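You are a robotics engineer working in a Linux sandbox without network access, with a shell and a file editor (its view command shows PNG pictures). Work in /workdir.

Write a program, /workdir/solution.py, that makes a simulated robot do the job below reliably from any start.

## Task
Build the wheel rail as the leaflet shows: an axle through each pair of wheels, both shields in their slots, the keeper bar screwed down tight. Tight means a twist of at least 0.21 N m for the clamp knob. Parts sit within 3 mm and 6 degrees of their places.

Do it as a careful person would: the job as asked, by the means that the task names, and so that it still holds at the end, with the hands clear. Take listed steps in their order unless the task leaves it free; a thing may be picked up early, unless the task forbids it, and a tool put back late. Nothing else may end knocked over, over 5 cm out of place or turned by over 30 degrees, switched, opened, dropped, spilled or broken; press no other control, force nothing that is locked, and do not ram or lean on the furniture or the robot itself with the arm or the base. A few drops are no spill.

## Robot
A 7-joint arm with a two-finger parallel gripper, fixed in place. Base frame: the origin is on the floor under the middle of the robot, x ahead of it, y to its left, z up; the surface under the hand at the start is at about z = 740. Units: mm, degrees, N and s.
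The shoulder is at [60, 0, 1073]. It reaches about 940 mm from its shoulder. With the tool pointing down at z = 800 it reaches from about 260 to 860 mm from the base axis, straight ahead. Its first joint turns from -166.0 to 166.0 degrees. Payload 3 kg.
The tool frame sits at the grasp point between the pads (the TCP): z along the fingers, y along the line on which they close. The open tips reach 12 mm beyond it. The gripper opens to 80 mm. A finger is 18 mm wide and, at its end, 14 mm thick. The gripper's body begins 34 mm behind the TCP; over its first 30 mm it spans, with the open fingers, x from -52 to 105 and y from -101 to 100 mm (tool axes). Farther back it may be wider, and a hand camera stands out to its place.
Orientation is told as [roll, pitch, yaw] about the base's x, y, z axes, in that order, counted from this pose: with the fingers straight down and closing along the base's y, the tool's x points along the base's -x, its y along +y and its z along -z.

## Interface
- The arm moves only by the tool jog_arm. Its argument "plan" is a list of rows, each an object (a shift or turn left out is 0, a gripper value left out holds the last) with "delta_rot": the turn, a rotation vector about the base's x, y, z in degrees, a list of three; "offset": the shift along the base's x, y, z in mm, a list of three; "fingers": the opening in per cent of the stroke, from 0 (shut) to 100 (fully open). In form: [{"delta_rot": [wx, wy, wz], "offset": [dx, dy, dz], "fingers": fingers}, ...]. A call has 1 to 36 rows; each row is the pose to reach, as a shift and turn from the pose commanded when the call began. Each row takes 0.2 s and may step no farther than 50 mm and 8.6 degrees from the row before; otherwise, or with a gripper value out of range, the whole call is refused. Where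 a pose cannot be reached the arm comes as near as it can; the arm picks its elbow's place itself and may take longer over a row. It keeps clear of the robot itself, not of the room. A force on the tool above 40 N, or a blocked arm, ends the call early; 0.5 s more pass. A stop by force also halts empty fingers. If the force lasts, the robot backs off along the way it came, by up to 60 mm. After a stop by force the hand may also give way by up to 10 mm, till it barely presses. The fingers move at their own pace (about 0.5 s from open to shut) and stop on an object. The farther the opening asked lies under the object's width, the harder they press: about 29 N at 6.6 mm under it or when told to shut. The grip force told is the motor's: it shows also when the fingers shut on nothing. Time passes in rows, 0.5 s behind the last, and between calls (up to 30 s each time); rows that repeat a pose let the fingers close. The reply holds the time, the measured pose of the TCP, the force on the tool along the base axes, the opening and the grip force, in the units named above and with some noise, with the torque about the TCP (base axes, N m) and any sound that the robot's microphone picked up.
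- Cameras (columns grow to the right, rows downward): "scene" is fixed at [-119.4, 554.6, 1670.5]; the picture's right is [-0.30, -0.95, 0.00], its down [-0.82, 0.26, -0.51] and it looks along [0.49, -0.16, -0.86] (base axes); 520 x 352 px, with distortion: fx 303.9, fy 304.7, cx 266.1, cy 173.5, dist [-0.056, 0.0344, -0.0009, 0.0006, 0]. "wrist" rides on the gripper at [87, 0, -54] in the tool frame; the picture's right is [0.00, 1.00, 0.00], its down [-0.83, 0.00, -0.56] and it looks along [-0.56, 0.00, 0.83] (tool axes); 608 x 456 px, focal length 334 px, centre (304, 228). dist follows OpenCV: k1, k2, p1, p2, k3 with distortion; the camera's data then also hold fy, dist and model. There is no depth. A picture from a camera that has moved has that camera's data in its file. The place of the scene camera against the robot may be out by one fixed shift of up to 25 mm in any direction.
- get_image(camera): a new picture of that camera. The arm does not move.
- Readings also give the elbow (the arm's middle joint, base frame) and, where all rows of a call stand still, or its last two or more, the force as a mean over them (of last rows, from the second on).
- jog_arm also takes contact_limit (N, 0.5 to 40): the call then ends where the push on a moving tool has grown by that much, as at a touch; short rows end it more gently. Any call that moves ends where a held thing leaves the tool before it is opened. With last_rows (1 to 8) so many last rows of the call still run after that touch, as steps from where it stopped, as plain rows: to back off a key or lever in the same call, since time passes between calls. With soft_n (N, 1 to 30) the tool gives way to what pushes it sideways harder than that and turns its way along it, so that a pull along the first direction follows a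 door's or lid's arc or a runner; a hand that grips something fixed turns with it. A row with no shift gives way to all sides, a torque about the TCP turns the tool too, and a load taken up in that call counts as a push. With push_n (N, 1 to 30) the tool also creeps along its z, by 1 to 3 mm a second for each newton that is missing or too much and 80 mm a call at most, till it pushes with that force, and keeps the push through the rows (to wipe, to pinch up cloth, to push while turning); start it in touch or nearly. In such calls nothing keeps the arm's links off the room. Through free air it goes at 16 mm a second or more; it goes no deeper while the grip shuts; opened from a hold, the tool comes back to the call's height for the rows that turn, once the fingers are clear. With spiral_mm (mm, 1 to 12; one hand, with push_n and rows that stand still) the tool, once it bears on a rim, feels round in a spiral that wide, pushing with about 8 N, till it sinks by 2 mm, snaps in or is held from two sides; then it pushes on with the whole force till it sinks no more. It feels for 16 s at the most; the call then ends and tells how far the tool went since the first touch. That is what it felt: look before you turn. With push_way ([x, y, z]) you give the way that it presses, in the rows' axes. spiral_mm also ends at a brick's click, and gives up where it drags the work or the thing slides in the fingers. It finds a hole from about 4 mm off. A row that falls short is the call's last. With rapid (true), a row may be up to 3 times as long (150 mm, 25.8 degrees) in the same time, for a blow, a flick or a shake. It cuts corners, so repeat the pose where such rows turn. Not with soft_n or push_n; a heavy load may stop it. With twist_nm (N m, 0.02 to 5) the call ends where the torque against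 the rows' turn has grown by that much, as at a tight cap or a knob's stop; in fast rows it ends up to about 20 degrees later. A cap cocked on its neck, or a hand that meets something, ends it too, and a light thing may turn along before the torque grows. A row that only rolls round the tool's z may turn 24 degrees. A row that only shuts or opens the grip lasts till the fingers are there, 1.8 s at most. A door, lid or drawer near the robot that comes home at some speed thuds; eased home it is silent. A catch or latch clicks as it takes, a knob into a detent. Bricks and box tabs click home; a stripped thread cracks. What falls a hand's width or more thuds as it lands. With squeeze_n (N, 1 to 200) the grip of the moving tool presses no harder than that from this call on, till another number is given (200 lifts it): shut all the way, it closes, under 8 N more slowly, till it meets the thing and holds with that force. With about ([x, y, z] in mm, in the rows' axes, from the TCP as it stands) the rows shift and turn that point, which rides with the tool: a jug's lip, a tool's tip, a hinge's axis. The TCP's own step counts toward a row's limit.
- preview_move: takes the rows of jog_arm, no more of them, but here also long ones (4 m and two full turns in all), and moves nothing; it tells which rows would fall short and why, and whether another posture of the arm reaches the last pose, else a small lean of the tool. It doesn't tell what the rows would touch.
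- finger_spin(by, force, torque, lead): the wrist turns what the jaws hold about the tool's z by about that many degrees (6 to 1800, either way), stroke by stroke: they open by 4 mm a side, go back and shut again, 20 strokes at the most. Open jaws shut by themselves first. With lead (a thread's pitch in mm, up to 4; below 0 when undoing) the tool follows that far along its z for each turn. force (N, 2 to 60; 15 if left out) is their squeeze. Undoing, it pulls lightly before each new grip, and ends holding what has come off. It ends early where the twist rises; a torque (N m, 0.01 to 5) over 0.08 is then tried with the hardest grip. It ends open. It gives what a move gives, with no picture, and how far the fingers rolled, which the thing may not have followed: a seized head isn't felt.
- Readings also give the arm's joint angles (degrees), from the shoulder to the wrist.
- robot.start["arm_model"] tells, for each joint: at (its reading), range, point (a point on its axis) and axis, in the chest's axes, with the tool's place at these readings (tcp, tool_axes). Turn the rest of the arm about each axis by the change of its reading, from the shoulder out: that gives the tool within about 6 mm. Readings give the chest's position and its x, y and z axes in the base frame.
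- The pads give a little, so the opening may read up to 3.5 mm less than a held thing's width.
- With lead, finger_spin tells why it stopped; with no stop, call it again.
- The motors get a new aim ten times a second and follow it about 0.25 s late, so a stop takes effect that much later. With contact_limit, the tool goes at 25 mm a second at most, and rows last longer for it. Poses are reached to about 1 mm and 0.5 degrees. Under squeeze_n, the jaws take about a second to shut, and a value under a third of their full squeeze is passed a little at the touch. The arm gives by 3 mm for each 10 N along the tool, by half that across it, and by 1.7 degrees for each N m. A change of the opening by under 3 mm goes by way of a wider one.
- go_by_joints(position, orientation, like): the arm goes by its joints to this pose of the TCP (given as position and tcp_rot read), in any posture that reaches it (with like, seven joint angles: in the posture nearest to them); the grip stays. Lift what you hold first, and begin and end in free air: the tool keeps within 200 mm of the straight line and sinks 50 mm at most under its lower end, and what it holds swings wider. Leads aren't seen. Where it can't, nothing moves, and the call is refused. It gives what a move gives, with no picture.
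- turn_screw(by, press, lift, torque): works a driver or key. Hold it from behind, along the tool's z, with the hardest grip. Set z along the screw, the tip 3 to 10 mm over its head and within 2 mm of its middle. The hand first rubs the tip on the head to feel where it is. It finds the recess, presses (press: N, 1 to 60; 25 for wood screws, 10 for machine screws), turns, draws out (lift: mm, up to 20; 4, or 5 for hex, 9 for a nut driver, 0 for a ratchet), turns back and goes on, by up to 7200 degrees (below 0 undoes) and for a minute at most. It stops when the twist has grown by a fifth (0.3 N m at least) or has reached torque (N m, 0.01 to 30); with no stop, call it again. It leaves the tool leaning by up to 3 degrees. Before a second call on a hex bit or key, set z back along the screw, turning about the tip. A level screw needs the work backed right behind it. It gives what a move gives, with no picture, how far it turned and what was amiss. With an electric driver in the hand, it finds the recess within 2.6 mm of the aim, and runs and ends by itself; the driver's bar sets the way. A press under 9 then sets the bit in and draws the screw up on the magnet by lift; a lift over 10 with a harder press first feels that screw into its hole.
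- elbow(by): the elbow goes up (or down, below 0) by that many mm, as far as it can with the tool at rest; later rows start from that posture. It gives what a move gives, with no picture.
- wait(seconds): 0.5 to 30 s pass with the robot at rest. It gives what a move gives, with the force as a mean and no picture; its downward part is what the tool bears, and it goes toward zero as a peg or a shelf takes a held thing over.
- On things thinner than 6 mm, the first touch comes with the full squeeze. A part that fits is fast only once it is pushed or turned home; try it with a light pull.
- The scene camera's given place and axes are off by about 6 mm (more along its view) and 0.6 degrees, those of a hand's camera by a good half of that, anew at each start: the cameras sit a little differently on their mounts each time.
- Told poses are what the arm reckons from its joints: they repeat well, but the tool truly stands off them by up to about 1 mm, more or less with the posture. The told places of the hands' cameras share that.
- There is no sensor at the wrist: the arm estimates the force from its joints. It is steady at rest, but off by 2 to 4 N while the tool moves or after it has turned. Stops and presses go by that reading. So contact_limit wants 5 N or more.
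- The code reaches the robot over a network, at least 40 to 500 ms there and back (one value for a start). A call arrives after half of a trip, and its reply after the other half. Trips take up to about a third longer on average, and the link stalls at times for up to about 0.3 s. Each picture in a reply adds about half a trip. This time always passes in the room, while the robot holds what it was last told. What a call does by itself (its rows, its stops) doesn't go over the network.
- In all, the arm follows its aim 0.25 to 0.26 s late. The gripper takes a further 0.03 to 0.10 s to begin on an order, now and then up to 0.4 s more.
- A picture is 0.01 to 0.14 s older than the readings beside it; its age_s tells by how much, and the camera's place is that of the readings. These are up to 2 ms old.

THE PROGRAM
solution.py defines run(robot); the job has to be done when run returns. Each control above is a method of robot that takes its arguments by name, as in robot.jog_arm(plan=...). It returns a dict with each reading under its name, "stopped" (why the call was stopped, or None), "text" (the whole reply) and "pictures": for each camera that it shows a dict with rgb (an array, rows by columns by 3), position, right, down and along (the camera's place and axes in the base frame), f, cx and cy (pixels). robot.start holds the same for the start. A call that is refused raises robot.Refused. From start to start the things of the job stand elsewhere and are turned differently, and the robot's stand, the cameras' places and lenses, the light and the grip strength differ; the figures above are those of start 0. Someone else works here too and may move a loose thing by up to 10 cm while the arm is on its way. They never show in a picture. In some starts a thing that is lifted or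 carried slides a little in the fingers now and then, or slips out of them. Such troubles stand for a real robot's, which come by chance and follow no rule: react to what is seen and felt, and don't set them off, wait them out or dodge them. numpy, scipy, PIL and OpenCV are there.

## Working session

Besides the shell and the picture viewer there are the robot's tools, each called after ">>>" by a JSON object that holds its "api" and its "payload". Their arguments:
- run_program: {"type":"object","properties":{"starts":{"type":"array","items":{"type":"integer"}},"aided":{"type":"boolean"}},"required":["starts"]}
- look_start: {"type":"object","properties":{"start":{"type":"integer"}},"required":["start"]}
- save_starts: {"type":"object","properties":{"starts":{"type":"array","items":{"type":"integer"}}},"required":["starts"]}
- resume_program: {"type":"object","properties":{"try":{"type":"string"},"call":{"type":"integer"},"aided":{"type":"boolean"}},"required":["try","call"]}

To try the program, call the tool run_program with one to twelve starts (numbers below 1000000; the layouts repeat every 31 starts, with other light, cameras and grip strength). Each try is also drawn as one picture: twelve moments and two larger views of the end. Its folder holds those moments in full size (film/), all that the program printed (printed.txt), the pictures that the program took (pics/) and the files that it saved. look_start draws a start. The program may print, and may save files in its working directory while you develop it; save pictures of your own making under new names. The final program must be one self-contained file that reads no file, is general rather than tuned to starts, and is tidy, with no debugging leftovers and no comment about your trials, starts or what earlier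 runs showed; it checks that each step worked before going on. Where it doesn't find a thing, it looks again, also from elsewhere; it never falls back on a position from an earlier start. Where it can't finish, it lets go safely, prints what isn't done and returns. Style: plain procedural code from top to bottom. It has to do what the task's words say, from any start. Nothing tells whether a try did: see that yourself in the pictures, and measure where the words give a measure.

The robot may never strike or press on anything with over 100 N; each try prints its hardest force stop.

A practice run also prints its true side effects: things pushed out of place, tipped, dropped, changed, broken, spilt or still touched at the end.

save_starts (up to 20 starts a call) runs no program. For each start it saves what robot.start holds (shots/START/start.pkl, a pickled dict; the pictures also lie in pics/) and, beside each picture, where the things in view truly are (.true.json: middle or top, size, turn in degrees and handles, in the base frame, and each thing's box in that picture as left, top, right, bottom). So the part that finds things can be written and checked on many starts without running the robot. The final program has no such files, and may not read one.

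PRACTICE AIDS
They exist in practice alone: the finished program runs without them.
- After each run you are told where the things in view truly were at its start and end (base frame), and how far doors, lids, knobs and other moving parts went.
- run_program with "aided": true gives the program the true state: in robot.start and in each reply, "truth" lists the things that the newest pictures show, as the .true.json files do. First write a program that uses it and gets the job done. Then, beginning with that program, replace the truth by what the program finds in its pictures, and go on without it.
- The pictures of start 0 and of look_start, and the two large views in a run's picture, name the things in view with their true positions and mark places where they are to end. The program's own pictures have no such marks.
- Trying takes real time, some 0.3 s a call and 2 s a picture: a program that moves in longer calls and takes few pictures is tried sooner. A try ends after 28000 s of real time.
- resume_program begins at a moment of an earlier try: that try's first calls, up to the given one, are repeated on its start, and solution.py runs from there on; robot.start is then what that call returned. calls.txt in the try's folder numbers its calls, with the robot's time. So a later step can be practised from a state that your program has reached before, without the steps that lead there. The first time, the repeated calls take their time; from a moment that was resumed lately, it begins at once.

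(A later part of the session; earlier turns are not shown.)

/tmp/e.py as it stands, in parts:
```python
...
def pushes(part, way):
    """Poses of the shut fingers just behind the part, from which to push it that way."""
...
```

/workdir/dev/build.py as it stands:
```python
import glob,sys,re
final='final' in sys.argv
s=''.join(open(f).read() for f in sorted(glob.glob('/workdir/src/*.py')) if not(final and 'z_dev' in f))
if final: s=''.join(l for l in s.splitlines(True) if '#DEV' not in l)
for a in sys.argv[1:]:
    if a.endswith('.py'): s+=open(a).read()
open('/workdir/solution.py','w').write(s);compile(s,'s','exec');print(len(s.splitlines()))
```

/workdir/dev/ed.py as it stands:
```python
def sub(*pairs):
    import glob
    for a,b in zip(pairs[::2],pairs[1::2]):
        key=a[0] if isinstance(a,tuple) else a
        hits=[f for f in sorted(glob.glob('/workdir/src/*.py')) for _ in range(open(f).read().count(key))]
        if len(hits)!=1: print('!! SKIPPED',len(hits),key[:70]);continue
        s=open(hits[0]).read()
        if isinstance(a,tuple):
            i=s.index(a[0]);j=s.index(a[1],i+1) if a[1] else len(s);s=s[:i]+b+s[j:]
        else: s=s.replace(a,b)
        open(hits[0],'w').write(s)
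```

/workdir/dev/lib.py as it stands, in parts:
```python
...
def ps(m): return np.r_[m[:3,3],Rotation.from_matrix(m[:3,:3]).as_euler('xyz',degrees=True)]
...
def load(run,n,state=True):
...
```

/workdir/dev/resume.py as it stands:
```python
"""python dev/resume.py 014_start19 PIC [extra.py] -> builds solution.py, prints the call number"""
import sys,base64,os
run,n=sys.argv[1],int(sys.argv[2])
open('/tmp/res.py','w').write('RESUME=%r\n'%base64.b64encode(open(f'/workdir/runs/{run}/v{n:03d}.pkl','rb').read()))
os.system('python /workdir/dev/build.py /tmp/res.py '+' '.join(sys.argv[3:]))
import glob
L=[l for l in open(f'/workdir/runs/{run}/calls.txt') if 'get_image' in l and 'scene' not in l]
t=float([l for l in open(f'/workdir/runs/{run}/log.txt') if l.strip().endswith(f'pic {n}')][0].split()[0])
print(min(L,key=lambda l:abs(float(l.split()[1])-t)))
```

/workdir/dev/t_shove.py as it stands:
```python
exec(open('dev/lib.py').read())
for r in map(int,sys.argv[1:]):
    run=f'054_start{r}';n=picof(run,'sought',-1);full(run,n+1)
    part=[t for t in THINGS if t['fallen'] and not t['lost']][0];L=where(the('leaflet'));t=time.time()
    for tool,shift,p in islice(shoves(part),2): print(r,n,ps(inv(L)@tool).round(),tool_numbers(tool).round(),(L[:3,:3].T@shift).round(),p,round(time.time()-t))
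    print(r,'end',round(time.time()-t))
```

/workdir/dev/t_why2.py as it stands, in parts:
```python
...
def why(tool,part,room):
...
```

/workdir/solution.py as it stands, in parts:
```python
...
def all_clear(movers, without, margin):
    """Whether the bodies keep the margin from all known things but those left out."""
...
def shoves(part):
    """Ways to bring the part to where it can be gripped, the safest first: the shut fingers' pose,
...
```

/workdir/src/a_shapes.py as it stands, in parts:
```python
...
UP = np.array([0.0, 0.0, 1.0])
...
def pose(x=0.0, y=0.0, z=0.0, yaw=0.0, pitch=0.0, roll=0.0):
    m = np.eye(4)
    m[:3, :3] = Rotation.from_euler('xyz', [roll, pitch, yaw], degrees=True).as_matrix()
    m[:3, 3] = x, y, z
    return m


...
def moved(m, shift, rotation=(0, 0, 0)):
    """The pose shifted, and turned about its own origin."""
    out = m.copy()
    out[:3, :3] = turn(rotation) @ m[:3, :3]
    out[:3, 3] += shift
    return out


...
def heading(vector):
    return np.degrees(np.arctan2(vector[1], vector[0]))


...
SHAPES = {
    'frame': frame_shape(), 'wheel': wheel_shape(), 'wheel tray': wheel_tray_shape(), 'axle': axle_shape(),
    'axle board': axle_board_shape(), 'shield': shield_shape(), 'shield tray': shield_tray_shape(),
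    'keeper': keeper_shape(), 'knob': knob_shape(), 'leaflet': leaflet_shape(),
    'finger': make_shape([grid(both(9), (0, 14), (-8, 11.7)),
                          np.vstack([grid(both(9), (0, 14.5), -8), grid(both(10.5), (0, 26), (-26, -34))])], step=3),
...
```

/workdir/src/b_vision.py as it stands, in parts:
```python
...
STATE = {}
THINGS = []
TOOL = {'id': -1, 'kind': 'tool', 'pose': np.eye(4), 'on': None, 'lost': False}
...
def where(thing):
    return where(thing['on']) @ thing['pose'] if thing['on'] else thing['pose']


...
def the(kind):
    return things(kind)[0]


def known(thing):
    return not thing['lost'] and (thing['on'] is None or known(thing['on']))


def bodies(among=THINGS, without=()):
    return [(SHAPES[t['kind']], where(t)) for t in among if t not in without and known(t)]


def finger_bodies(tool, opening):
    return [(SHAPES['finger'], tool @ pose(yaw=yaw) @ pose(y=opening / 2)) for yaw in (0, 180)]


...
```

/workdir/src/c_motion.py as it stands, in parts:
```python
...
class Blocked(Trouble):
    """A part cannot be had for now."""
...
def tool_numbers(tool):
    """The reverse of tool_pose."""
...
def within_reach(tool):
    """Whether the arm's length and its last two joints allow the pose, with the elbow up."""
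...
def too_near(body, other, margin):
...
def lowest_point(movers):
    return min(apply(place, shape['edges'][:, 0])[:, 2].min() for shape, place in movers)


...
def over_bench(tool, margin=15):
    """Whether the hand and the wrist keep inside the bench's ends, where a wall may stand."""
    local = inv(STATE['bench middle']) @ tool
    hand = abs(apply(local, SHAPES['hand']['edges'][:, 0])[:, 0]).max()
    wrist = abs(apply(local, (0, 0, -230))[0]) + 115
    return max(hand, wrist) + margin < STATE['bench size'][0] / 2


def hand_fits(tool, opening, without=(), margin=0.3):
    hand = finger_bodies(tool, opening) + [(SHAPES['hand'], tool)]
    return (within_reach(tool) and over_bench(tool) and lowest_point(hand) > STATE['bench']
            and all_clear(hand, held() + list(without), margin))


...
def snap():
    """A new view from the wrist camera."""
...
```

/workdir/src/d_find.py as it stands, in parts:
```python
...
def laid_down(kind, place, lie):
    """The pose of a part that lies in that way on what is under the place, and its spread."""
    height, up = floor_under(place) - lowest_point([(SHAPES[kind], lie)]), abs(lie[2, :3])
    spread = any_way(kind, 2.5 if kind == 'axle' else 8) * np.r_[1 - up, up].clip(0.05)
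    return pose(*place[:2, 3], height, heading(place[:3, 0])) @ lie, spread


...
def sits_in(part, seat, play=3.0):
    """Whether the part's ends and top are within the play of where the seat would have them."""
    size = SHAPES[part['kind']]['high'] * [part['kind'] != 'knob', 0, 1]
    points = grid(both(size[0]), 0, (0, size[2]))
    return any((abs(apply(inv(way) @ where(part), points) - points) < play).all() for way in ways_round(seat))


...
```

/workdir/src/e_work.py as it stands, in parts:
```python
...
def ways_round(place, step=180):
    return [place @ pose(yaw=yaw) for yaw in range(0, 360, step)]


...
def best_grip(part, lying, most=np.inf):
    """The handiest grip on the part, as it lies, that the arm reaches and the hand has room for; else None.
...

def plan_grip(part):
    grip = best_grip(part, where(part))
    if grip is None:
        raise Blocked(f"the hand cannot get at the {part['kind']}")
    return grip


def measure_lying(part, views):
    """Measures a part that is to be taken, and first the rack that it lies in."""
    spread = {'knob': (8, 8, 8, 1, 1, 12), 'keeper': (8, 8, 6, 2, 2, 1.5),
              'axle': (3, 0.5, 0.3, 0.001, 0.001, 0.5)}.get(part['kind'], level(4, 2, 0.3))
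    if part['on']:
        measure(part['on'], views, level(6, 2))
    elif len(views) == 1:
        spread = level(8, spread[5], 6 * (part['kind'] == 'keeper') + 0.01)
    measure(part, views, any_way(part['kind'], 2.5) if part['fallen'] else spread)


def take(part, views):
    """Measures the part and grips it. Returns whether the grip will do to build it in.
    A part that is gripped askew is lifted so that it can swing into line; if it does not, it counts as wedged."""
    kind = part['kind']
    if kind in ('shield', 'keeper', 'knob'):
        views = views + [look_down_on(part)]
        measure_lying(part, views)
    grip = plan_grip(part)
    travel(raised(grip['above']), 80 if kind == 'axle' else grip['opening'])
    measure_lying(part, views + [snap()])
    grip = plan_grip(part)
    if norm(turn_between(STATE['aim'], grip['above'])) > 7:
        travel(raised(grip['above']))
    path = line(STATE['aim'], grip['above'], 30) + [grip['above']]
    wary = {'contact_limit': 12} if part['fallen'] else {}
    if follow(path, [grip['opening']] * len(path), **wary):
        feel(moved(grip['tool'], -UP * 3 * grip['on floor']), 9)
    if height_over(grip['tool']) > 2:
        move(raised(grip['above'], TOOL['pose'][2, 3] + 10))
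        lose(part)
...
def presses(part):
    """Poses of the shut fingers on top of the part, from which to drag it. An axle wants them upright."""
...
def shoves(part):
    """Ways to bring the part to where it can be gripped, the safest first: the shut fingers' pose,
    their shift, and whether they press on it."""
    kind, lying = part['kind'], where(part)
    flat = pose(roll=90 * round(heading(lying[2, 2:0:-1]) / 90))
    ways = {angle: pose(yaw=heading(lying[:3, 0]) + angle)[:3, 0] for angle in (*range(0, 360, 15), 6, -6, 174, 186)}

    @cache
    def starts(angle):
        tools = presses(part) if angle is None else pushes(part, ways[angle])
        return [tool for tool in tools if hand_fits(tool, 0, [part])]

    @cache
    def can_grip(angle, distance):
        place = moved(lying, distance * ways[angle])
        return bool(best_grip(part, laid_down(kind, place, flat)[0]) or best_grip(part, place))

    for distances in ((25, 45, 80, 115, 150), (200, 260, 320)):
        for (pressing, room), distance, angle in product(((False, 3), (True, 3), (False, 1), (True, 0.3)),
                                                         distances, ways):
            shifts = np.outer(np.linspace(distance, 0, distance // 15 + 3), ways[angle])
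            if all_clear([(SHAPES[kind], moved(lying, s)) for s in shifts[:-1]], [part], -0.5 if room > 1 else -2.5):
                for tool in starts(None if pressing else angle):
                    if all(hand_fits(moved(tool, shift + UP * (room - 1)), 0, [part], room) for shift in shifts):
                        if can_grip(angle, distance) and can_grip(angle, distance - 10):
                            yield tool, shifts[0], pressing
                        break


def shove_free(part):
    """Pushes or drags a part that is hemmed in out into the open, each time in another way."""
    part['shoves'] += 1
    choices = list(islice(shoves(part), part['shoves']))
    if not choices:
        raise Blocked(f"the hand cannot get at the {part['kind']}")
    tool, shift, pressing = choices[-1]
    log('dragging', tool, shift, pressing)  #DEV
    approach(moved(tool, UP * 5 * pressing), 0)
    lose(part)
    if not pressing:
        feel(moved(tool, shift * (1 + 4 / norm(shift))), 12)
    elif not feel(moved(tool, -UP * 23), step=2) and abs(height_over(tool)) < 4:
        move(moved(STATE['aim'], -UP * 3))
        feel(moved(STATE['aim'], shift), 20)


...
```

```bash
cd /workdir; export OMP_NUM_THREADS=1; pgrep -fa t_seek2; cat /tmp/seekS1.txt; cat >> dev/t_why2.py <<'EOF'
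    for ang in (0,6,-6,180,174,186,195,165):
        way=pose(yaw=heading(lying[:3,0])+ang)[:3,0]
        for t in pushes(part,way):
            if why(t,part,.3)=='ok': print(ang,tool_numbers(t).round(),[why(moved(t,d*way),part,1) for d in (25,80,150,200,260)])
EOF
python dev/t_why2.py 12 14
```

```text
024_start14 15 shield 3 [566 491 747 -87   0 132] [566 492 743 -89   0 -48]
024_start2 29 shield 3 [425 360 755  61   0 -40] [425 358 742 -88   0 -40]
026_start49 55 shield 3 [486 582 783   0   4 150] [497 580 775   0   0 152]
028_start34 9 shield 3 [-93 649 743  85   0  90] [-94 651 741 -89   0 -90]
030_start12 102 shield 3 [444 376 751 -73  -1 -46] [444 377 745 -89  -1 -46]
031_start12 98 shield 3 [481 360 741  90   0 -56] [479 360 744 -87   1 124]
033_start8 3 shield 3 [401 448 754  60   0 126] [402 449 749  73   0 126]
034_start7 103 shield 3 [227 363 759  31   0 -52] [235 370 769  70   0 -52]
036_start26 99 shield 3 [441 385 805  -8   0 -46] [439 385 811  -8   0 -46]
036_start5 88 shield 3 [428 392 742 -90   0 132] [445 372 743  86   0 132]
045_start11 105 shield 3 [420 355 774  61   0 104] [415 356 785 -90   0 104]
054_start5 182 shield 3 [602 503 775  43   7 -38] [584 525 770  39   1 -41]
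054_start7 118 shield 3 [360 460 774   0   0 135] [365 460 775   9   0 -45]
[1, 1, 3, 12, 14, 3, 0, 5, 0, 0, 0, 2, 0, 0, 0, 0, 0, 2, 4, 0, 0, 0, 0, 0, 0, 0, 0, 0, 1, 0, 0, 1, 0, 0, 0, 0, 4, 0, 0, 0, 0, 0, 0, 0, 0, 0, 0, 0, 14, 0, 0, 0, 0, 0, 0, 0, 1, 0, 6, 0, 25, 0, 0, 0, 0, 0, 0, 0, 0, 0, 0, 0, 0, 12, 0, 0, 0, 0, 0, 0, 0, 0, 0, 0, 0, 0, 0, 0, 0, 0, 0, 28, 0, 0, 4, 1, 0] 5.0
054_start12 axle in leaflet [-57.4   -5.09   2.01   0.     0.05 179.99] frame [   2.04 -118.67   -0.      0.01   -0.02   -5.56] out 814.8886278075698
  0 [-1.  0.]  25:C- 45:C- 80:C- 115:C- 150:C- 200:C- 250:C- 300:C- {'H:frame': 15, 'F:leaflet': 9}
  15 [-1.  -0.3]  25:C- 45:C- 80:C- 115:C- 150:-G 200:CG 250:CG 300:CG {'H:frame': 10, 'reach': 2}
  -15 [-1.   0.3]  25:-- 45:-- 80:-- 115:-- 150:-- 200:-- 250:C- 300:C- {'H:frame': 2, 'H:leaflet': 2, 'H:wheel': 2}
  180 [ 1. -0.]  25:C- 45:C- 80:C- 115:C- 150:C- 200:C- 250:C- 300:C- {'H:frame': 18, 'F:leaflet': 2, 'reach': 2}
  165 [ 1.  -0.3]  25:C- 45:C- 80:C- 115:C- 150:C- 200:C- 250:-G 300:-G {'reach': 1, 'H:frame': 6, 'F:leaflet': 1}
  195 [1.  0.3]  25:-- 45:-- 80:-- 115:-- 150:-- 200:-- 250:-- 300:-- {'H:frame': 6, 'H:wheel': 2, 'H:leaflet': 2}
  90 [-0. -1.]  25:C- 45:-- 80:-- 115:-- 150:-- 200:C- 250:C- 300:-G {'reach': 10, 'F:leaflet': 6, 'H:frame': 12}
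  -90 [0. 1.]  25:-- 45:-- 80:-- 115:-- 150:-- 200:C- 250:C- 300:C- {'H:wheel': 2, 'H:frame': 12, 'H:leaflet': 2}
  presses Counter({'reach': 180})
054_start14 axle in leaflet [  5.28 -15.82   3.04   0.    -0.04 -13.73] frame [-158.08 -167.05   -0.      0.01   -0.    -12.2 ] out 807.8616944660347
  0 [ 1.  -0.2]  25:C- 45:C- 80:C- 115:C- 150:C- 200:C- 250:C- 300:C- {'F:leaflet': 32, 'H:frame': 2}
  15 [1. 0.]  25:C- 45:C- 80:C- 115:C- 150:C- 200:C- 250:-- 300:C- {'H:leaflet': 7, 'ok': 1, 'F:leaflet': 4}
  -15 [ 0.9 -0.5]  25:C- 45:CG 80:CG 115:CG 150:CG 200:C- 250:C- 300:-G {'reach': 2, 'F:leaflet': 16}
  180 [-1.   0.2]  25:-- 45:-- 80:-- 115:-- 150:-- 200:-- 250:-- 300:C- {'reach': 4, 'H:leaflet': 13, 'ok': 13}
  165 [-0.9  0.5]  25:-- 45:-- 80:-- 115:-- 150:-- 200:-- 250:-- 300:-- {'H:leaflet': 7, 'ok': 8, 'H:frame': 1}
  195 [-1. -0.]  25:C- 45:C- 80:C- 115:C- 150:C- 200:C- 250:CG 300:CG {'F:leaflet': 2, 'H:leaflet': 6, 'ok': 2}
  90 [0.2 1. ]  25:-- 45:-- 80:-- 115:-- 150:-- 200:-- 250:C- 300:C- {'ok': 6, 'H:wheel': 3, 'H:frame': 6, 'H:leaflet': 3}
  -90 [-0.2 -1. ]  25:C- 45:CG 80:CG 115:C- 150:-- 200:-- 250:C- 300:-- {'reach': 6, 'F:leaflet': 24}
  presses Counter({'reach': 180})
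6 [791.  39. 755.   7.  -0.  -7.] ['ok', 'ok', 'reach', 'reach', 'reach']
180 [816.  31. 758. 100.   0. -20.] ['H:leaflet', 'F:leaflet', 'F:leaflet', 'F:leaflet', 'F:leaflet']
180 [817.  30. 756. 190.   0. -20.] ['ok', 'F:leaflet', 'F:leaflet', 'F:leaflet', 'F:leaflet']
180 [816.  31. 758. -80.   0. -20.] ['H:leaflet', 'F:leaflet', 'F:leaflet', 'F:leaflet', 'F:leaflet']
180 [817.  30. 756.  10.   0. -13.] ['ok', 'F:leaflet', 'F:leaflet', 'F:leaflet', 'F:leaflet']
180 [817.  30. 756.  10.   0. -20.] ['H:frame', 'H:frame', 'F:leaflet', 'F:leaflet', 'F:leaflet']
180 [811.  30. 756. 190.   0. -13.] ['H:leaflet', 'H:leaflet', 'F:leaflet', 'F:leaflet', 'F:leaflet']
180 [811.  30. 756. 190.   0. -20.] ['ok', 'ok', 'F:leaflet', 'F:leaflet', 'F:leaflet']
180 [811.  30. 755.  10.   0.  -7.] ['ok', 'ok', 'F:leaflet', 'F:leaflet', 'F:leaflet']
180 [811.  30. 756.  10.   0. -13.] ['ok', 'ok', 'F:leaflet', 'F:leaflet', 'F:leaflet']
180 [811.  30. 756.  10.   0. -20.] ['H:frame', 'H:frame', 'H:frame', 'H:frame', 'H:frame']
180 [822.  30. 756. 190.   0. -20.] ['ok', 'F:leaflet', 'F:leaflet', 'F:leaflet', 'F:leaflet']
180 [822.  30. 756.  10.   0. -13.] ['ok', 'F:leaflet', 'F:leaflet', 'F:leaflet', 'F:leaflet']
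180 [822.  30. 756.  10.   0. -20.] ['ok', 'F:leaflet', 'F:leaflet', 'F:leaflet', 'F:leaflet']
174 [810.  30. 755. 184.   0. -13.] ['H:leaflet', 'F:leaflet', 'F:leaflet', 'F:leaflet', 'reach']
174 [810.  30. 756. 184.   0. -20.] ['ok', 'F:leaflet', 'F:leaflet', 'F:leaflet', 'F:leaflet']
174 [810.  30. 754.   4.   0.  -7.] ['ok', 'F:leaflet', 'F:leaflet', 'reach', 'reach']
174 [810.  30. 755.   4.   0. -13.] ['ok', 'F:leaflet', 'F:leaflet', 'F:leaflet', 'reach']
174 [804.  30. 755. 184.   0. -13.] ['ok', 'H:leaflet', 'F:leaflet', 'F:leaflet', 'F:leaflet']
174 [804.  30. 754.   4.   0.  -7.] ['ok', 'H:leaflet', 'F:leaflet', 'F:leaflet', 'reach']
174 [804.  30. 755.   4.   0. -13.] ['ok', 'ok', 'F:leaflet', 'F:leaflet', 'F:leaflet']
174 [816.  31. 758.  94.   0. -20.] ['H:leaflet', 'F:leaflet', 'F:leaflet', 'F:leaflet', 'F:leaflet']
174 [816.  30. 755. 184.   0. -13.] ['H:leaflet', 'F:leaflet', 'F:leaflet', 'F:leaflet', 'reach']
174 [816.  30. 756. 184.   0. -20.] ['ok', 'F:leaflet', 'F:leaflet', 'F:leaflet', 'F:leaflet']
174 [816.  31. 758. -86.   0. -20.] ['H:leaflet', 'F:leaflet', 'F:leaflet', 'F:leaflet', 'F:leaflet']
174 [816.  30. 755.   4.   0. -13.] ['ok', 'F:leaflet', 'F:leaflet', 'F:leaflet', 'reach']
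186 [823.  30. 756.  16.   0. -13.] ['ok', 'ok', 'F:leaflet', 'F:leaflet', 'F:leaflet']
186 [823.  30. 757.  16.   0. -20.] ['H:frame', 'H:frame', 'H:frame', 'H:frame', 'H:frame']
186 [817.  30. 756.  16.   0. -13.] ['ok', 'ok', 'F:leaflet', 'F:leaflet', 'F:leaflet']
186 [817.  30. 757.  16.   0. -20.] ['H:frame', 'H:frame', 'H:frame', 'H:frame', 'H:frame']
195 [827.  30. 756.  25.   0. -13.] ['ok', 'H:wheel', 'H:wheel', 'H:frame', 'H:frame']
195 [827.  30. 757.  25.   0. -20.] ['ok', 'H:frame', 'H:frame', 'H:frame', 'H:frame']
165 [800.  30. 755. 175.   0.  -7.] ['H:leaflet', 'F:leaflet', 'reach', 'reach', 'reach']
165 [800.  30. 755.  -5.   0.  -7.] ['ok', 'F:leaflet', 'reach', 'reach', 'reach']
165 [806.  31. 756.  85.   0. -13.] ['H:leaflet', 'F:leaflet', 'reach', 'reach', 'reach']
165 [806.  30. 755. 175.   0. -13.] ['ok', 'F:leaflet', 'F:leaflet', 'reach', 'reach']
165 [806.  30. 756. 175.   0. -20.] ['ok', 'F:leaflet', 'F:leaflet', 'F:leaflet', 'reach']
165 [806.  31. 756. -95.   0. -13.] ['H:leaflet', 'F:leaflet', 'reach', 'reach', 'reach']
165 [806.  30. 755.  -5.   0.  -7.] ['ok', 'reach', 'reach', 'reach', 'reach']
165 [806.  30. 755.  -5.   0. -13.] ['ok', 'F:leaflet', 'F:leaflet', 'reach', 'reach']
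```

```bash
cd /workdir; cat > /tmp/e.py <<'EOF'
exec(open('dev/ed.py').read())
sub(('def plan_grip(part):','def measure_lying'),'''def plan_grip(part, earlier=None):
    """The grip to take. Where room is short, an earlier plan still serves if the part lies as it assumed."""
    grip = best_grip(part, where(part))
    if not grip and not (earlier and sits_in(part, earlier['lying'], 1.5)):
        raise Blocked(f"the hand cannot get at the {part['kind']}")
    return grip or earlier


''')
sub('''    measure_lying(part, views + [snap()])
    grip = plan_grip(part)
''','''    measure_lying(part, views + [snap()])
    grip = plan_grip(part, grip)
''')
EOF
python /tmp/e.py; cat dev/fast.py; cat /tmp/x.py; grep -n -E "DONE|INJECT|sought|pic 10[0-9]" runs/054_start21/log.txt | tail -22 | cut -c1-100; python dev/resume.py 054_start21 113 dev/fast.py
```

```text
FAST=1
SEED=7; WHICH=range(17); DROP=range(8,17); WHEN={k:(1.1,2.1) for k in RACKS}
547:417 INJECTED 6
588:430 sought axle True [547.8 313.4 743.7 -0.00 -0.86 41.2]
646:489 ==== DONE 10 axle
660:499 INJECTED 10
702:513 sought axle True [480.9 340.0 752.6 0.00 10.1 -156.4]
759:572 ==== DONE 11 axle
775:585 INJECTED 9
803:600 sought shield True [506.9 570.1 748.8 -74.1 0.04 128.4]
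826:665   pic 100
846:665 sought shield True [507.6 571.1 741.7 -90.0 0.01 -51.2]
848:665   pic 101
850:693   pic 102
855:697   pic 103
865:707   pic 104
878:730   pic 105
882:730 ==== DONE 12 shield
884:732   pic 106
886:735   pic 107
888:738   pic 108
908:738 sought shield True [507.7 570.9 742.4 89.6 0.17 -51.1]
910:738   pic 109
936:767 sought shield True [507.1 571.0 742.6 89.7 0.07 -51.1]
1980
413 767.3 s get_image
```

>>> {"api": "resume_program", "payload": {"try": "054_start21", "call": 413}}

```text
start 21: the program ran to its end; ended at 1120 s after 153 calls; force stops 0; side effects: none; picture: runs/055_start21/film.png
truly, at the start (base frame, mm): wheel rail frame middle [440.0, 518.0, 764.0], turned -51.0 degrees; rail wheel middle [27.0, 727.0, 779.0], turned -65.0 degrees; rail wheel middle [65.0, 648.0, 779.0], turned -65.0 degrees; rail wheel middle [83.0, 754.0, 779.0], turned -65.0 degrees; rail wheel middle [121.0, 674.0, 779.0], turned -65.0 degrees; rail wheel middle [139.0, 780.0, 779.0], turned -65.0 degrees; rail wheel middle [177.0, 701.0, 779.0], turned -65.0 degrees; rail wheel middle [195.0, 807.0, 779.0], turned -65.0 degrees; rail wheel middle [233.0, 728.0, 779.0], turned -65.0 degrees; steel axle middle [578.0, 236.0, 766.0], turned -49.0 degrees; steel axle middle [607.0, 202.0, 766.0], turned -49.0 degrees; steel axle middle [636.0, 169.0, 766.0], turned -49.0 degrees; steel axle middle [665.0, 136.0, 766.0], turned -49.0 degrees; side shield middle [243.0, 319.0, 768.0], turned -48.0 degrees; side shield middle [274.0, 347.0, 768.0], turned -48.0 degrees; keeper bar middle [359.0, 421.0, 759.0], turned -48.0 degrees
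truly, at the end (base frame, mm): wheel rail frame middle [440.0, 518.0, 764.0], turned -51.0 degrees; rail wheel middle [404.0, 530.0, 783.0], turned -51.0 degrees; rail wheel middle [396.0, 606.0, 783.0], turned -51.0 degrees; rail wheel middle [446.0, 481.0, 783.0], turned -51.0 degrees; rail wheel middle [365.0, 581.0, 783.0], turned -51.0 degrees; rail wheel middle [517.0, 456.0, 783.0], turned -51.0 degrees; rail wheel middle [436.0, 556.0, 783.0], turned -51.0 degrees; rail wheel middle [486.0, 432.0, 783.0], turned -51.0 degrees; rail wheel middle [476.0, 505.0, 783.0], turned -51.0 degrees; steel axle middle [380.0, 593.0, 784.0], turned -51.0 degrees; steel axle middle [420.0, 543.0, 784.0], turned 129.0 degrees; steel axle middle [461.0, 493.0, 784.0], turned 129.0 degrees; steel axle middle [501.0, 443.0, 784.0], turned -51.0 degrees; side shield middle [480.0, 549.0, 775.0], turned -51.0 degrees; side shield middle [401.0, 486.0, 775.0], turned -51.0 degrees; keeper bar middle [441.0, 518.0, 787.0], turned -51.0 degrees
The wheel rail is built.
```

```bash
cd /workdir; grep -E "INJECTED|sought|TROUBLE|dragging|FAILED|gripped|DONE|ways" runs/055_start21/log.txt | cut -c1-170; grep -c . runs/054_start5/log.txt; grep "pic " runs/054_start5/log.txt | tail -1;  python dev/resume.py 054_start5 198 dev/fast.py
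```

```text
775 sought shield True [507.5 571.3 742.4 88.1 0.02 -51.1]
775 dragging [507.5 571.3 757.7 -178.2 -7.79 -141.3] [94.1 -116.8 -0.00] True
843 sought shield True [601.3 456.4 742.0 -89.9 -0.20 128.7]
869 gripped shield 45.10 [-0.26 0.87 -0.68] [709.2 34.8 753.2 93.8 0.06 0.67] 46.00 False
892 sought shield True [650.9 153.0 768.7 89.8 0.15 41.0]
916 gripped shield 3.10 [-0.31 0.08 -0.12] [603.5 15.8 778.5 25.3 -29.1 -13.7] 25.70 True
918     . ways [0.31 0.00]
945 ==== DONE 14 shield
952 sought keeper True [358.7 422.1 750.8 95.8 0.07 -48.1]
975 gripped keeper 16.80 [-0.03 -0.23 -0.40] [487.5 55.4 759.6 76.6 -0.55 -2.25] 16.41 False
997 sought keeper True [636.6 169.1 761.3 -68.0 -0.08 40.5]
1019 gripped keeper 22.70 [-0.54 0.02 0.13] [589.2 19.0 776.9 21.4 -26.8 -10.6] 22.29 False
1021     . ways [0.40 0.00]
1046 gripped keeper 16.00 [-0.02 0.36 -0.62] [372.8 60.2 781.0 71.4 -0.23 -0.08] 16.00 True
1066 ==== DONE 15 keeper
1077 gripped knob 24.90 [0.00 -0.30 -0.07] [706.7 25.1 761.8 30.3 0.05 -0.12] 25.98 True
1092 ==== DONE 16 knob
1105 gripped knob 24.90 [0.26 -0.25 0.04] [751.3 11.2 761.8 67.9 0.02 -0.07] 25.98 True
1118 ==== DONE 17 knob
1685
1268   pic 198
1980
589 1268.7 s get_image
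```

>>> {"api": "resume_program", "payload": {"try": "054_start5", "call": 589}}

```text
start 5: the program ran to its end; ended at 1320 s after 16 calls; force stops 0; side effects: none; picture: runs/056_start5/film.png
truly, at the start (base frame, mm): wheel rail frame middle [551.0, 462.0, 764.0], turned -50.0 degrees; rail wheel middle [90.0, 555.0, 779.0], turned -42.0 degrees; rail wheel middle [155.0, 496.0, 779.0], turned -42.0 degrees; rail wheel middle [131.0, 601.0, 779.0], turned -42.0 degrees; rail wheel middle [197.0, 542.0, 779.0], turned -42.0 degrees; rail wheel middle [173.0, 647.0, 779.0], turned -42.0 degrees; rail wheel middle [238.0, 588.0, 779.0], turned -42.0 degrees; rail wheel middle [214.0, 693.0, 779.0], turned -42.0 degrees; rail wheel middle [280.0, 634.0, 779.0], turned -42.0 degrees; steel axle middle [649.0, 203.0, 766.0], turned -44.0 degrees; steel axle middle [681.0, 172.0, 766.0], turned -44.0 degrees; steel axle middle [713.0, 142.0, 766.0], turned -44.0 degrees; steel axle middle [745.0, 111.0, 766.0], turned -44.0 degrees; side shield middle [350.0, 286.0, 768.0], turned -46.0 degrees; side shield middle [380.0, 315.0, 768.0], turned -46.0 degrees; keeper bar middle [412.0, 346.0, 764.0], turned -46.0 degrees
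truly, at the end (base frame, mm): wheel rail frame middle [551.0, 462.0, 764.0], turned -50.0 degrees; rail wheel middle [475.0, 523.0, 783.0], turned -50.0 degrees; rail wheel middle [504.0, 548.0, 783.0], turned -50.0 degrees; rail wheel middle [516.0, 474.0, 783.0], turned -50.0 degrees; rail wheel middle [545.0, 499.0, 783.0], turned -50.0 degrees; rail wheel middle [557.0, 425.0, 783.0], turned -50.0 degrees; rail wheel middle [587.0, 450.0, 783.0], turned -50.0 degrees; rail wheel middle [598.0, 377.0, 783.0], turned -50.0 degrees; rail wheel middle [628.0, 402.0, 783.0], turned -50.0 degrees; steel axle middle [613.0, 389.0, 784.0], turned -50.0 degrees; steel axle middle [489.0, 536.0, 784.0], turned -50.0 degrees; steel axle middle [531.0, 487.0, 784.0], turned 130.0 degrees; steel axle middle [572.0, 437.0, 784.0], turned -50.0 degrees; side shield middle [589.0, 495.0, 775.0], turned -50.0 degrees; side shield middle [623.0, 527.0, 742.0], turned -54.0 degrees; keeper bar middle [610.0, 264.0, 758.0], turned -10.0 degrees
Trouble: the hand cannot get at the shield.
Trouble: the hand cannot get at the shield.
Not built in: shield, keeper, knob, knob
```

```bash
cd /workdir; export OMP_NUM_THREADS=1; grep -E "INJECTED|sought|TROUBLE|dragging|FAILED|gripped|DONE|ways" runs/056_start5/log.txt | cut -c1-170; ls runs/056_start5/pics | head -30; sed -i "s/run=f'054_start{r}'/run=r/; s/map(int,sys.argv\[1:\])/sys.argv[1:]/" dev/t_why2.py dev/t_shove.py
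```

```text
1277 sought shield True [622.6 525.6 742.5 -89.1 0.09 125.9]
1277 TROUBLE the hand cannot get at the shield [548.2 558.9 943.3 -160.1 -0.20 -136.9] 80.00
1301 sought shield True [622.5 525.6 742.7 -89.0 0.08 125.9]
1301 TROUBLE the hand cannot get at the shield [552.7 553.4 925.5 -160.1 0.10 -137.0] 80.00
649_wrist.json
649_wrist.png
652_wrist.json
652_wrist.png
654_wrist.json
654_wrist.png
656_wrist.json
656_wrist.png
657_wrist.json
657_wrist.png
659_wrist.json
659_wrist.png
661_wrist.json
661_wrist.png
663_wrist.json
663_wrist.png
664_wrist.json
664_wrist.png
```

```bash
cd /workdir; export OMP_NUM_THREADS=1; cat >> dev/lib.py <<'EOF'
def state(run,n):
    d=pickle.load(open(f'/workdir/runs/{run}/v{n:03d}.pkl','rb'))
    STATE.clear();STATE['missed']=[];STATE['chance']=np.random.default_rng(0);STATE.update(d['state']);THINGS[:]=d['things'];TOOL['pose']=d['TOOL']['pose']
    for t in THINGS:
        if t['on'] and t['on']['id']==-1: t['on']=TOOL
def why(tool,part,room,opening=0):
    hand = finger_bodies(tool, opening) + [(SHAPES['hand'], tool)]
    if not within_reach(tool): return 'reach'
    if not over_bench(tool): return 'wall'
    if lowest_point(hand) <= STATE['bench']: return 'bench'
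    for t in THINGS:
        if t is not part and known(t):
            for i,h in enumerate(hand):
                if too_near(h,bodies([t])[0],room): return 'FFH'[i]+':'+t['kind']
    return 'ok'
EOF
cat > /tmp/t2.py <<'EOF'
exec(open('dev/lib.py').read())
state('056_start5',4)
part=[t for t in THINGS if t['fallen'] and not t['lost']][0];L=where(the('leaflet'));way=-where(part)[:3,0]*[1,1,0]
print(ps(inv(L)@where(part)),L[:3,:3].T@way)
for t in presses(part):
    if why(t,part,.3)=='ok': print(ps(inv(L)@t).round(),tool_numbers(t).round()[3:],[why(moved(t,d*way-.7*UP),part,.3) for d in (0,25,80,115,150,200,260)])
flat=pose(roll=90)
print([(d,bool(best_grip(part,laid_down('shield',moved(where(part),d*way),flat)[0]))) for d in (70,80,105,115,140,150,190,200)])
EOF
python /tmp/t2.py
```

```text
[ 40.92 -38.05   2.89 -89.05   0.09 178.5 ] [ 1.   -0.03  0.  ]
[  41.  -45.   18. -179.   -8.  -92.] [-7.  0.  8.] ['ok', 'ok', 'ok', 'ok', 'ok', 'ok', 'reach']
[ 41. -45.  18. 177.  -7. -61.] [23. -0.  8.] ['H:shield', 'H:shield', 'H:shield', 'H:wheel', 'H:wheel', 'F:frame', 'reach']
[ 112.  -40.   18. -180.   -8.  -92.] [-2. -0.  8.] ['ok', 'ok', 'reach', 'reach', 'reach', 'reach', 'reach']
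[ 112.  -47.   18. -176.   -7. -122.] [-32.  -0.   8.] ['H:shield', 'H:shield', 'F:frame', 'F:frame', 'reach', 'reach', 'reach']
[ 112.  -47.   18. -180.   -8.  -92.] [-2. -0.  8.] ['ok', 'ok', 'ok', 'ok', 'reach', 'reach', 'reach']
[112. -47.  18. 176.  -7. -61.] [28. -0.  8.] ['ok', 'H:wheel', 'H:wheel', 'F:frame', 'reach', 'reach', 'reach']
[161. -41.  18. 180.  -8. -91.] [ 2. -0.  8.] ['ok', 'reach', 'reach', 'reach', 'reach', 'reach', 'reach']
[161. -41.  18. 176.  -7. -61.] [32. -0.  8.] ['ok', 'reach', 'reach', 'reach', 'reach', 'reach', 'reach']
[161. -48.  18. 180.  -8. -91.] [2. 0. 8.] ['ok', 'ok', 'ok', 'reach', 'reach', 'reach', 'reach']
[(70, False), (80, True), (105, True), (115, True), (140, True), (150, True), (190, True), (200, True)]
```

```bash
cd /workdir; export OMP_NUM_THREADS=1; cat >> /tmp/t2.py <<'EOF'
print([(d,all_clear([(SHAPES['shield'],moved(where(part),d*way))],[part],-2.5)) for d in (10,25,80,115,150,200)])
t=time.time();print([(ps(a),b,c) for a,b,c in islice(shoves(part),2)],time.time()-t)
EOF
python /tmp/t2.py | tail -3; grep -c cache solution.py; sed -n 1,60p runs/056_start5/log.txt | grep -v "fallen" | cut -c1-200
```

```text
[(70, False), (80, True), (105, True), (115, True), (140, True), (150, True), (190, True), (200, True)]
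[(10, True), (25, True), (80, False), (115, False), (150, True), (200, True)]
[] 13.22291088104248
3
1272     . 9  [649.6 449.5 944.6] [-0.23 -0.22 0.83] [0.14 -0.00 -0.04] [-1.7, -2.7, 0.2] -0.16 80.00 0.10 [13, 48, 30, 70, -2, 67, -7] 
1272   pic 1
1275     . 6  [526.1 435.7 956.7] [0.05 -0.05 -0.03] [-0.01 -0.14 -0.14] [-1.4, -3.2, 0.0] -0.17 80.00 0.00 [19, 24, 26, 105, -13, 53, 8] 
1275   pic 2
1277     . 6  [548.2 558.9 943.3] [-0.27 0.65 -0.21] [-0.06 0.21 0.06] [-1.5, -2.5, 0.8] 0.12 80.00 0.00 [42, 46, 17, 68, -33, 73, 23] 
1277   pic 3
1277 measure frame 0.80 0.84 [-0.12 0.02 0.00 0.00 -0.00 0.00]
1277 sought shield True [622.6 525.6 742.5 -89.1 0.09 125.9]
1277 TROUBLE the hand cannot get at the shield [548.2 558.9 943.3 -160.1 -0.20 -136.9] 80.00
1277   pic 4
1296     . 9  [645.3 455.0 926.3] [-0.13 0.30 0.47] [0.07 0.07 -0.15] [-2.5, -1.2, 1.1] -0.10 80.00 0.00 [11, 51, 33, 71, -6, 65, -5] 
1296   pic 5
1299     . 6  [526.0 435.5 937.6] [-0.11 -0.44 -0.05] [0.14 -0.00 0.25] [-2.7, -2.7, 1.3] -0.16 80.00 0.00 [15, 27, 30, 106, -16, 51, 10] 
1299   pic 6
1301     . 6  [552.7 553.4 925.5] [-0.27 -0.27 -0.08] [0.14 -0.00 -0.05] [-1.9, -1.8, 1.1] 0.01 80.00 0.10 [40, 47, 19, 70, -35, 71, 25] 
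1301   pic 7
1301 measure frame 0.79 0.88 [-0.01 -0.03 0.00 -0.00 -0.00 -0.01]
1301 sought shield True [622.5 525.6 742.7 -89.0 0.08 125.9]
1301 TROUBLE the hand cannot get at the shield [552.7 553.4 925.5 -160.1 0.10 -137.0] 80.00
1301   pic 8
1320     . 3  [553.2 553.7 959.6] [0.31 0.11 -0.40] [0.10 -0.00 -0.04] [-1.5, -2.1, 0.2] 0.01 80.00 0.10 [40, 45, 19, 68, -34, 74, 23] 
```

```bash
cd /workdir; export OMP_NUM_THREADS=1; cat > /tmp/e.py <<'EOF'
exec(open('dev/ed.py').read())
sub('''    ways = {angle: pose(yaw=heading(lying[:3, 0]) + angle)[:3, 0] for angle in (*range(0, 360, 15), 6, -6, 174, 186)}
''','''    along_frame = ways_round(where(the('frame')))
    ways = [way[:3, 0] for way in ways_round(pose(yaw=heading(lying[:3, 0])), 15) + along_frame]
''')
sub(('    @cache\n    def starts(angle):','def shove_free'),'''    @cache
    def starts(k):
        tools = presses(part) if k is None else pushes(part, ways[k])
        return [tool for tool in tools if hand_fits(tool, 0, [part])]

    @cache
    def can_grip(k, distance):
        place = moved(lying, distance * ways[k])
        return bool(best_grip(part, laid_down(kind, place, flat)[0]) or best_grip(part, place))

    manners = (False, 3), (True, 3), (False, 1), (True, 0.3)
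    for distances in ((25, 45, 80, 115, 150), (200, 260, 320)):
        for (pressing, room), distance, k in product(manners, distances, range(len(ways))):
            shifts = np.outer(np.linspace(distance, 0, distance // 15 + 3), ways[k])
            if all_clear([(SHAPES[kind], moved(lying, s)) for s in shifts[:-1]], [part], -0.5 if room > 1 else -2.5):
                for tool in starts(None if pressing else k):
                    if all(hand_fits(moved(tool, shift + UP * (room - 1)), 0, [part], room) for shift in shifts):
                        if can_grip(k, distance) and can_grip(k, distance - 10):
                            yield tool, shifts[0], pressing
                        break


''')
EOF
python /tmp/e.py; python /tmp/t2.py | tail -1; python dev/t_shove.py 054_start12 054_start14 054_start21;  python dev/resume.py 054_start5 198 dev/fast.py
```

```text
[(array([ 616.94,  521.47,  757.4 , -178.99,   -7.94, -144.16]), array([ 73.94, -88.08,   0.07]), True), (array([ 616.94,  521.47,  757.4 , -178.99,   -7.94, -144.16]), array([ 73.94, -88.08,   0.07]), True)] 11.512789249420166
054_start12 end 3
054_start14 end 7
054_start21 112 [ -20.  -59.   18. -178.   -8.  -94.] [725.  52. 757. -13.   0.   8.] [115.  -7.   0.] True 29
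054_start21 112 [ -20.  -59.   18. -178.   -8.  -94.] [725.  52. 757. -13.   0.   8.] [115.  -7.   0.] True 30
054_start21 end 30
1981
589 1268.7 s get_image
```

>>> {"api": "resume_program", "payload": {"try": "054_start5", "call": 589}}

```text
start 5: the program ran to its end; ended at 1794 s after 214 calls; force stops 0; side effects: none; picture: runs/057_start5/film.png
truly, at the start (base frame, mm): wheel rail frame middle [551.0, 462.0, 764.0], turned -50.0 degrees; rail wheel middle [90.0, 555.0, 779.0], turned -42.0 degrees; rail wheel middle [155.0, 496.0, 779.0], turned -42.0 degrees; rail wheel middle [131.0, 601.0, 779.0], turned -42.0 degrees; rail wheel middle [197.0, 542.0, 779.0], turned -42.0 degrees; rail wheel middle [173.0, 647.0, 779.0], turned -42.0 degrees; rail wheel middle [238.0, 588.0, 779.0], turned -42.0 degrees; rail wheel middle [214.0, 693.0, 779.0], turned -42.0 degrees; rail wheel middle [280.0, 634.0, 779.0], turned -42.0 degrees; steel axle middle [649.0, 203.0, 766.0], turned -44.0 degrees; steel axle middle [681.0, 172.0, 766.0], turned -44.0 degrees; steel axle middle [713.0, 142.0, 766.0], turned -44.0 degrees; steel axle middle [745.0, 111.0, 766.0], turned -44.0 degrees; side shield middle [350.0, 286.0, 768.0], turned -46.0 degrees; side shield middle [380.0, 315.0, 768.0], turned -46.0 degrees; keeper bar middle [412.0, 346.0, 764.0], turned -46.0 degrees
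truly, at the end (base frame, mm): 
Trouble: the shield is not in its seat.
Trouble: the knob is not where it should be.
The wheel rail is built.
```

```bash
cd /workdir; grep -E "INJECTED|sought|TROUBLE|dragging|FAILED|gripped|DONE|ways" runs/057_start5/log.txt | cut -c1-170; ls runs/057_start5/film
```

```text
1277 sought shield True [621.2 524.8 745.2 -87.5 0.32 125.8]
1277 dragging [615.6 520.7 761.2 -179.0 -7.93 -144.3] [73.9 -88.1 0.07] True
1311 sought shield True [623.4 525.6 742.3 -89.3 -0.08 126.1]
1311 dragging [617.7 521.5 757.1 -179.0 -7.94 -144.0] [117.7 -161.7 0.00] True
1371 sought shield True [739.4 369.1 742.4 88.7 -0.19 -53.8]
1398 gripped shield 44.90 [-0.34 0.36 -0.66] [777.3 26.9 752.8 99.5 -0.09 0.26] 46.00 False
1424 sought shield True [698.9 155.0 768.7 89.7 0.12 45.6]
1451 gripped shield 3.10 [-0.03 0.22 -0.67] [648.1 15.0 777.4 30.6 -33.2 -19.5] 21.28 True
1452     . ways [0.38 0.00]
1481 TROUBLE the shield is not in its seat [567.5 472.8 933.6 -179.9 -15.1 -140.2] 80.00
1490 sought shield True [511.8 430.1 774.4 0.06 0.00 130.0]
1498 ==== DONE 14 shield
1522 sought keeper True [605.7 245.2 754.3 -78.3 0.81 -10.4]
1551 gripped keeper 16.80 [-0.61 -0.18 -0.32] [615.2 26.4 763.4 -36.9 9.94 -6.44] 16.40 False
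1573 sought keeper True [715.1 140.3 769.3 -89.8 0.27 45.3]
1600 gripped keeper 22.50 [0.10 0.51 -0.11] [651.2 14.5 777.7 30.9 -32.4 -19.2] 23.20 False
1621 sought keeper True [700.6 152.3 744.6 -0.87 1.48 46.2]
1644 gripped keeper 15.80 [-0.31 0.18 0.12] [658.8 13.5 780.0 32.8 -1.28 0.81] 16.00 True
1670 ==== DONE 15 keeper
1672 TROUBLE the knob is not where it should be [596.0 318.8 901.7 -179.9 -25.9 -149.4] 80.00
1680 sought knob True [556.7 331.4 753.0 90.7 -2.17 -2.58]
1706 gripped knob 24.80 [0.32 -0.07 -0.23] [581.4 31.9 765.9 -98.2 43.6 -23.7] 29.33 False
1748 gripped knob 24.80 [-0.23 -0.06 -0.45] [504.2 28.2 767.6 53.1 -0.04 0.03] 25.98 True
1762 ==== DONE 16 knob
1775 gripped knob 24.80 [0.52 0.38 0.75] [844.8 9.74 762.0 -4.55 -1.44 -18.1] 25.98 True
1792 ==== DONE 17 knob
00_1269s.png
01_1336s.png
02_1336s.png
03_1409s.png
04_1484s.png
05_1484s.png
06_1562s.png
07_1562s.png
08_1645s.png
09_1733s.png
10_1733s.png
11_1794s.png
```

View /workdir/runs/057_start5/film.png

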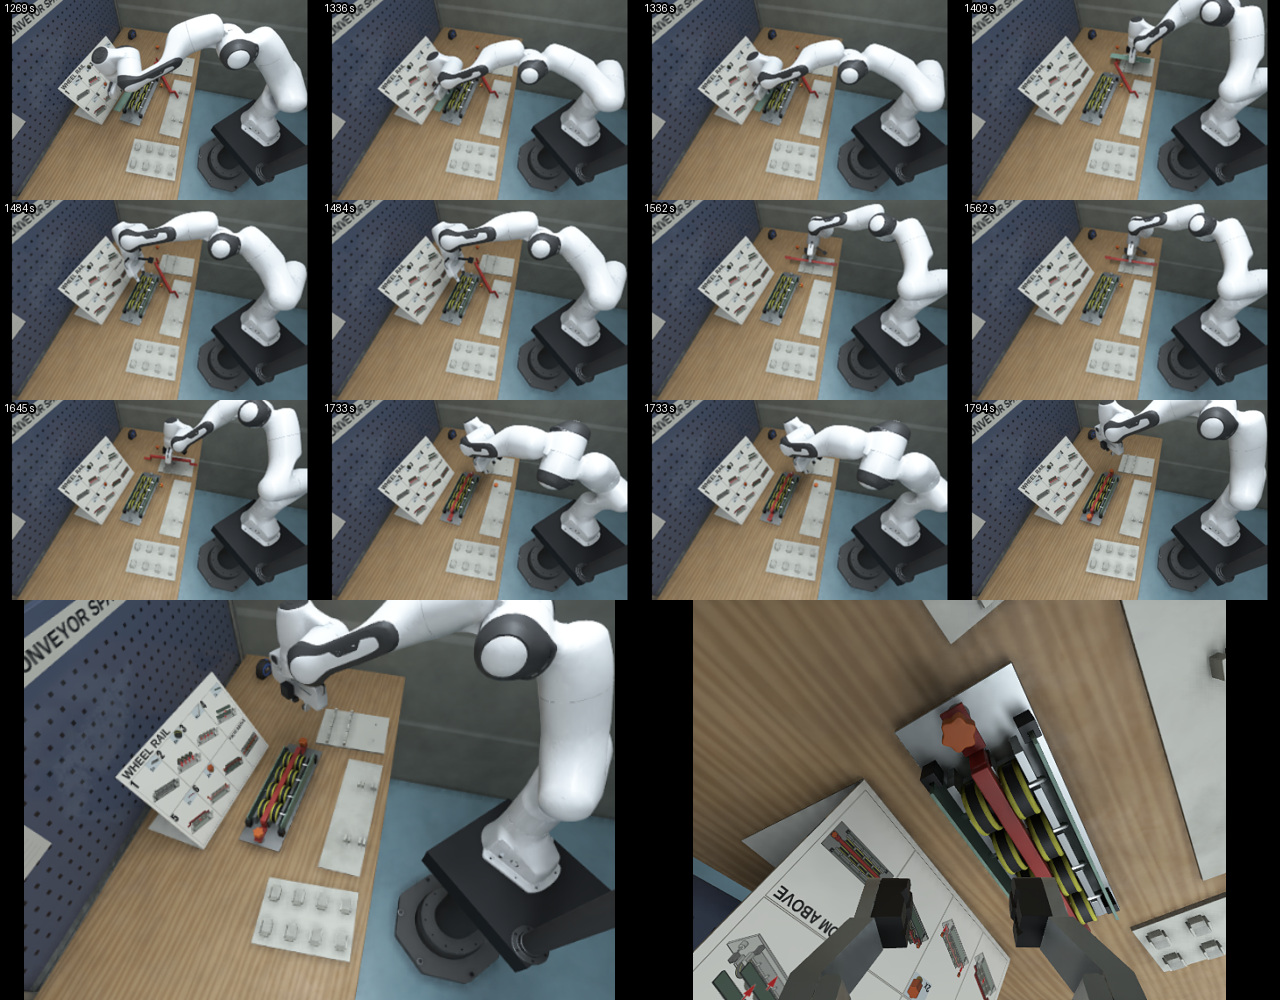

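```bash
cd /workdir; python dev/build.py final; python dev/lint.py; cp solution.py /tmp/final058.py; rm -rf /tmp/src058; cp -r src /tmp/src058; grep -n -E "log\(|trace\(|keep\(|DEV|FAST|RESUME|open\(" solution.py
```

```text
1915
undefined set()
never loaded {None, 'run', '_'}
['cx', 'cy', 'offset', 'stopped', 'left the tool', 'out of reach', 'the fingers met something on the way down', 'right', 'down', 'a place to look at is out of reach', 'scene', 's place on the hand by the open fingers', 'nearest', 'the camera does not show the fingers', 'the frame does not show where it was seen', 'something lies in the way', 'the shield does not meet the posts', 'the wheel does not go into its cradle', 'the shield does not go into its slots', 'the keeper does not go over the studs', 'there is no room beside the frame to push the axle in', 'the axle has slid in the fingers', 'the axle does not go into the first wheel', 'the axle does not go into the second wheel', 'the axle does not go home', 'the knob does not go onto its stud', 'the knob does not get tight']
339:    logs = np.log(cv2.GaussianBlur(view['rgb'], (0, 0), 0.7) + 8)
1165:    steady = np.log(np.percentile(steps, 25, axis=0) + 5)
1166:    light = np.log(np.median([view['rgb'].mean(axis=2) for view in views], axis=0) + 8)
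```

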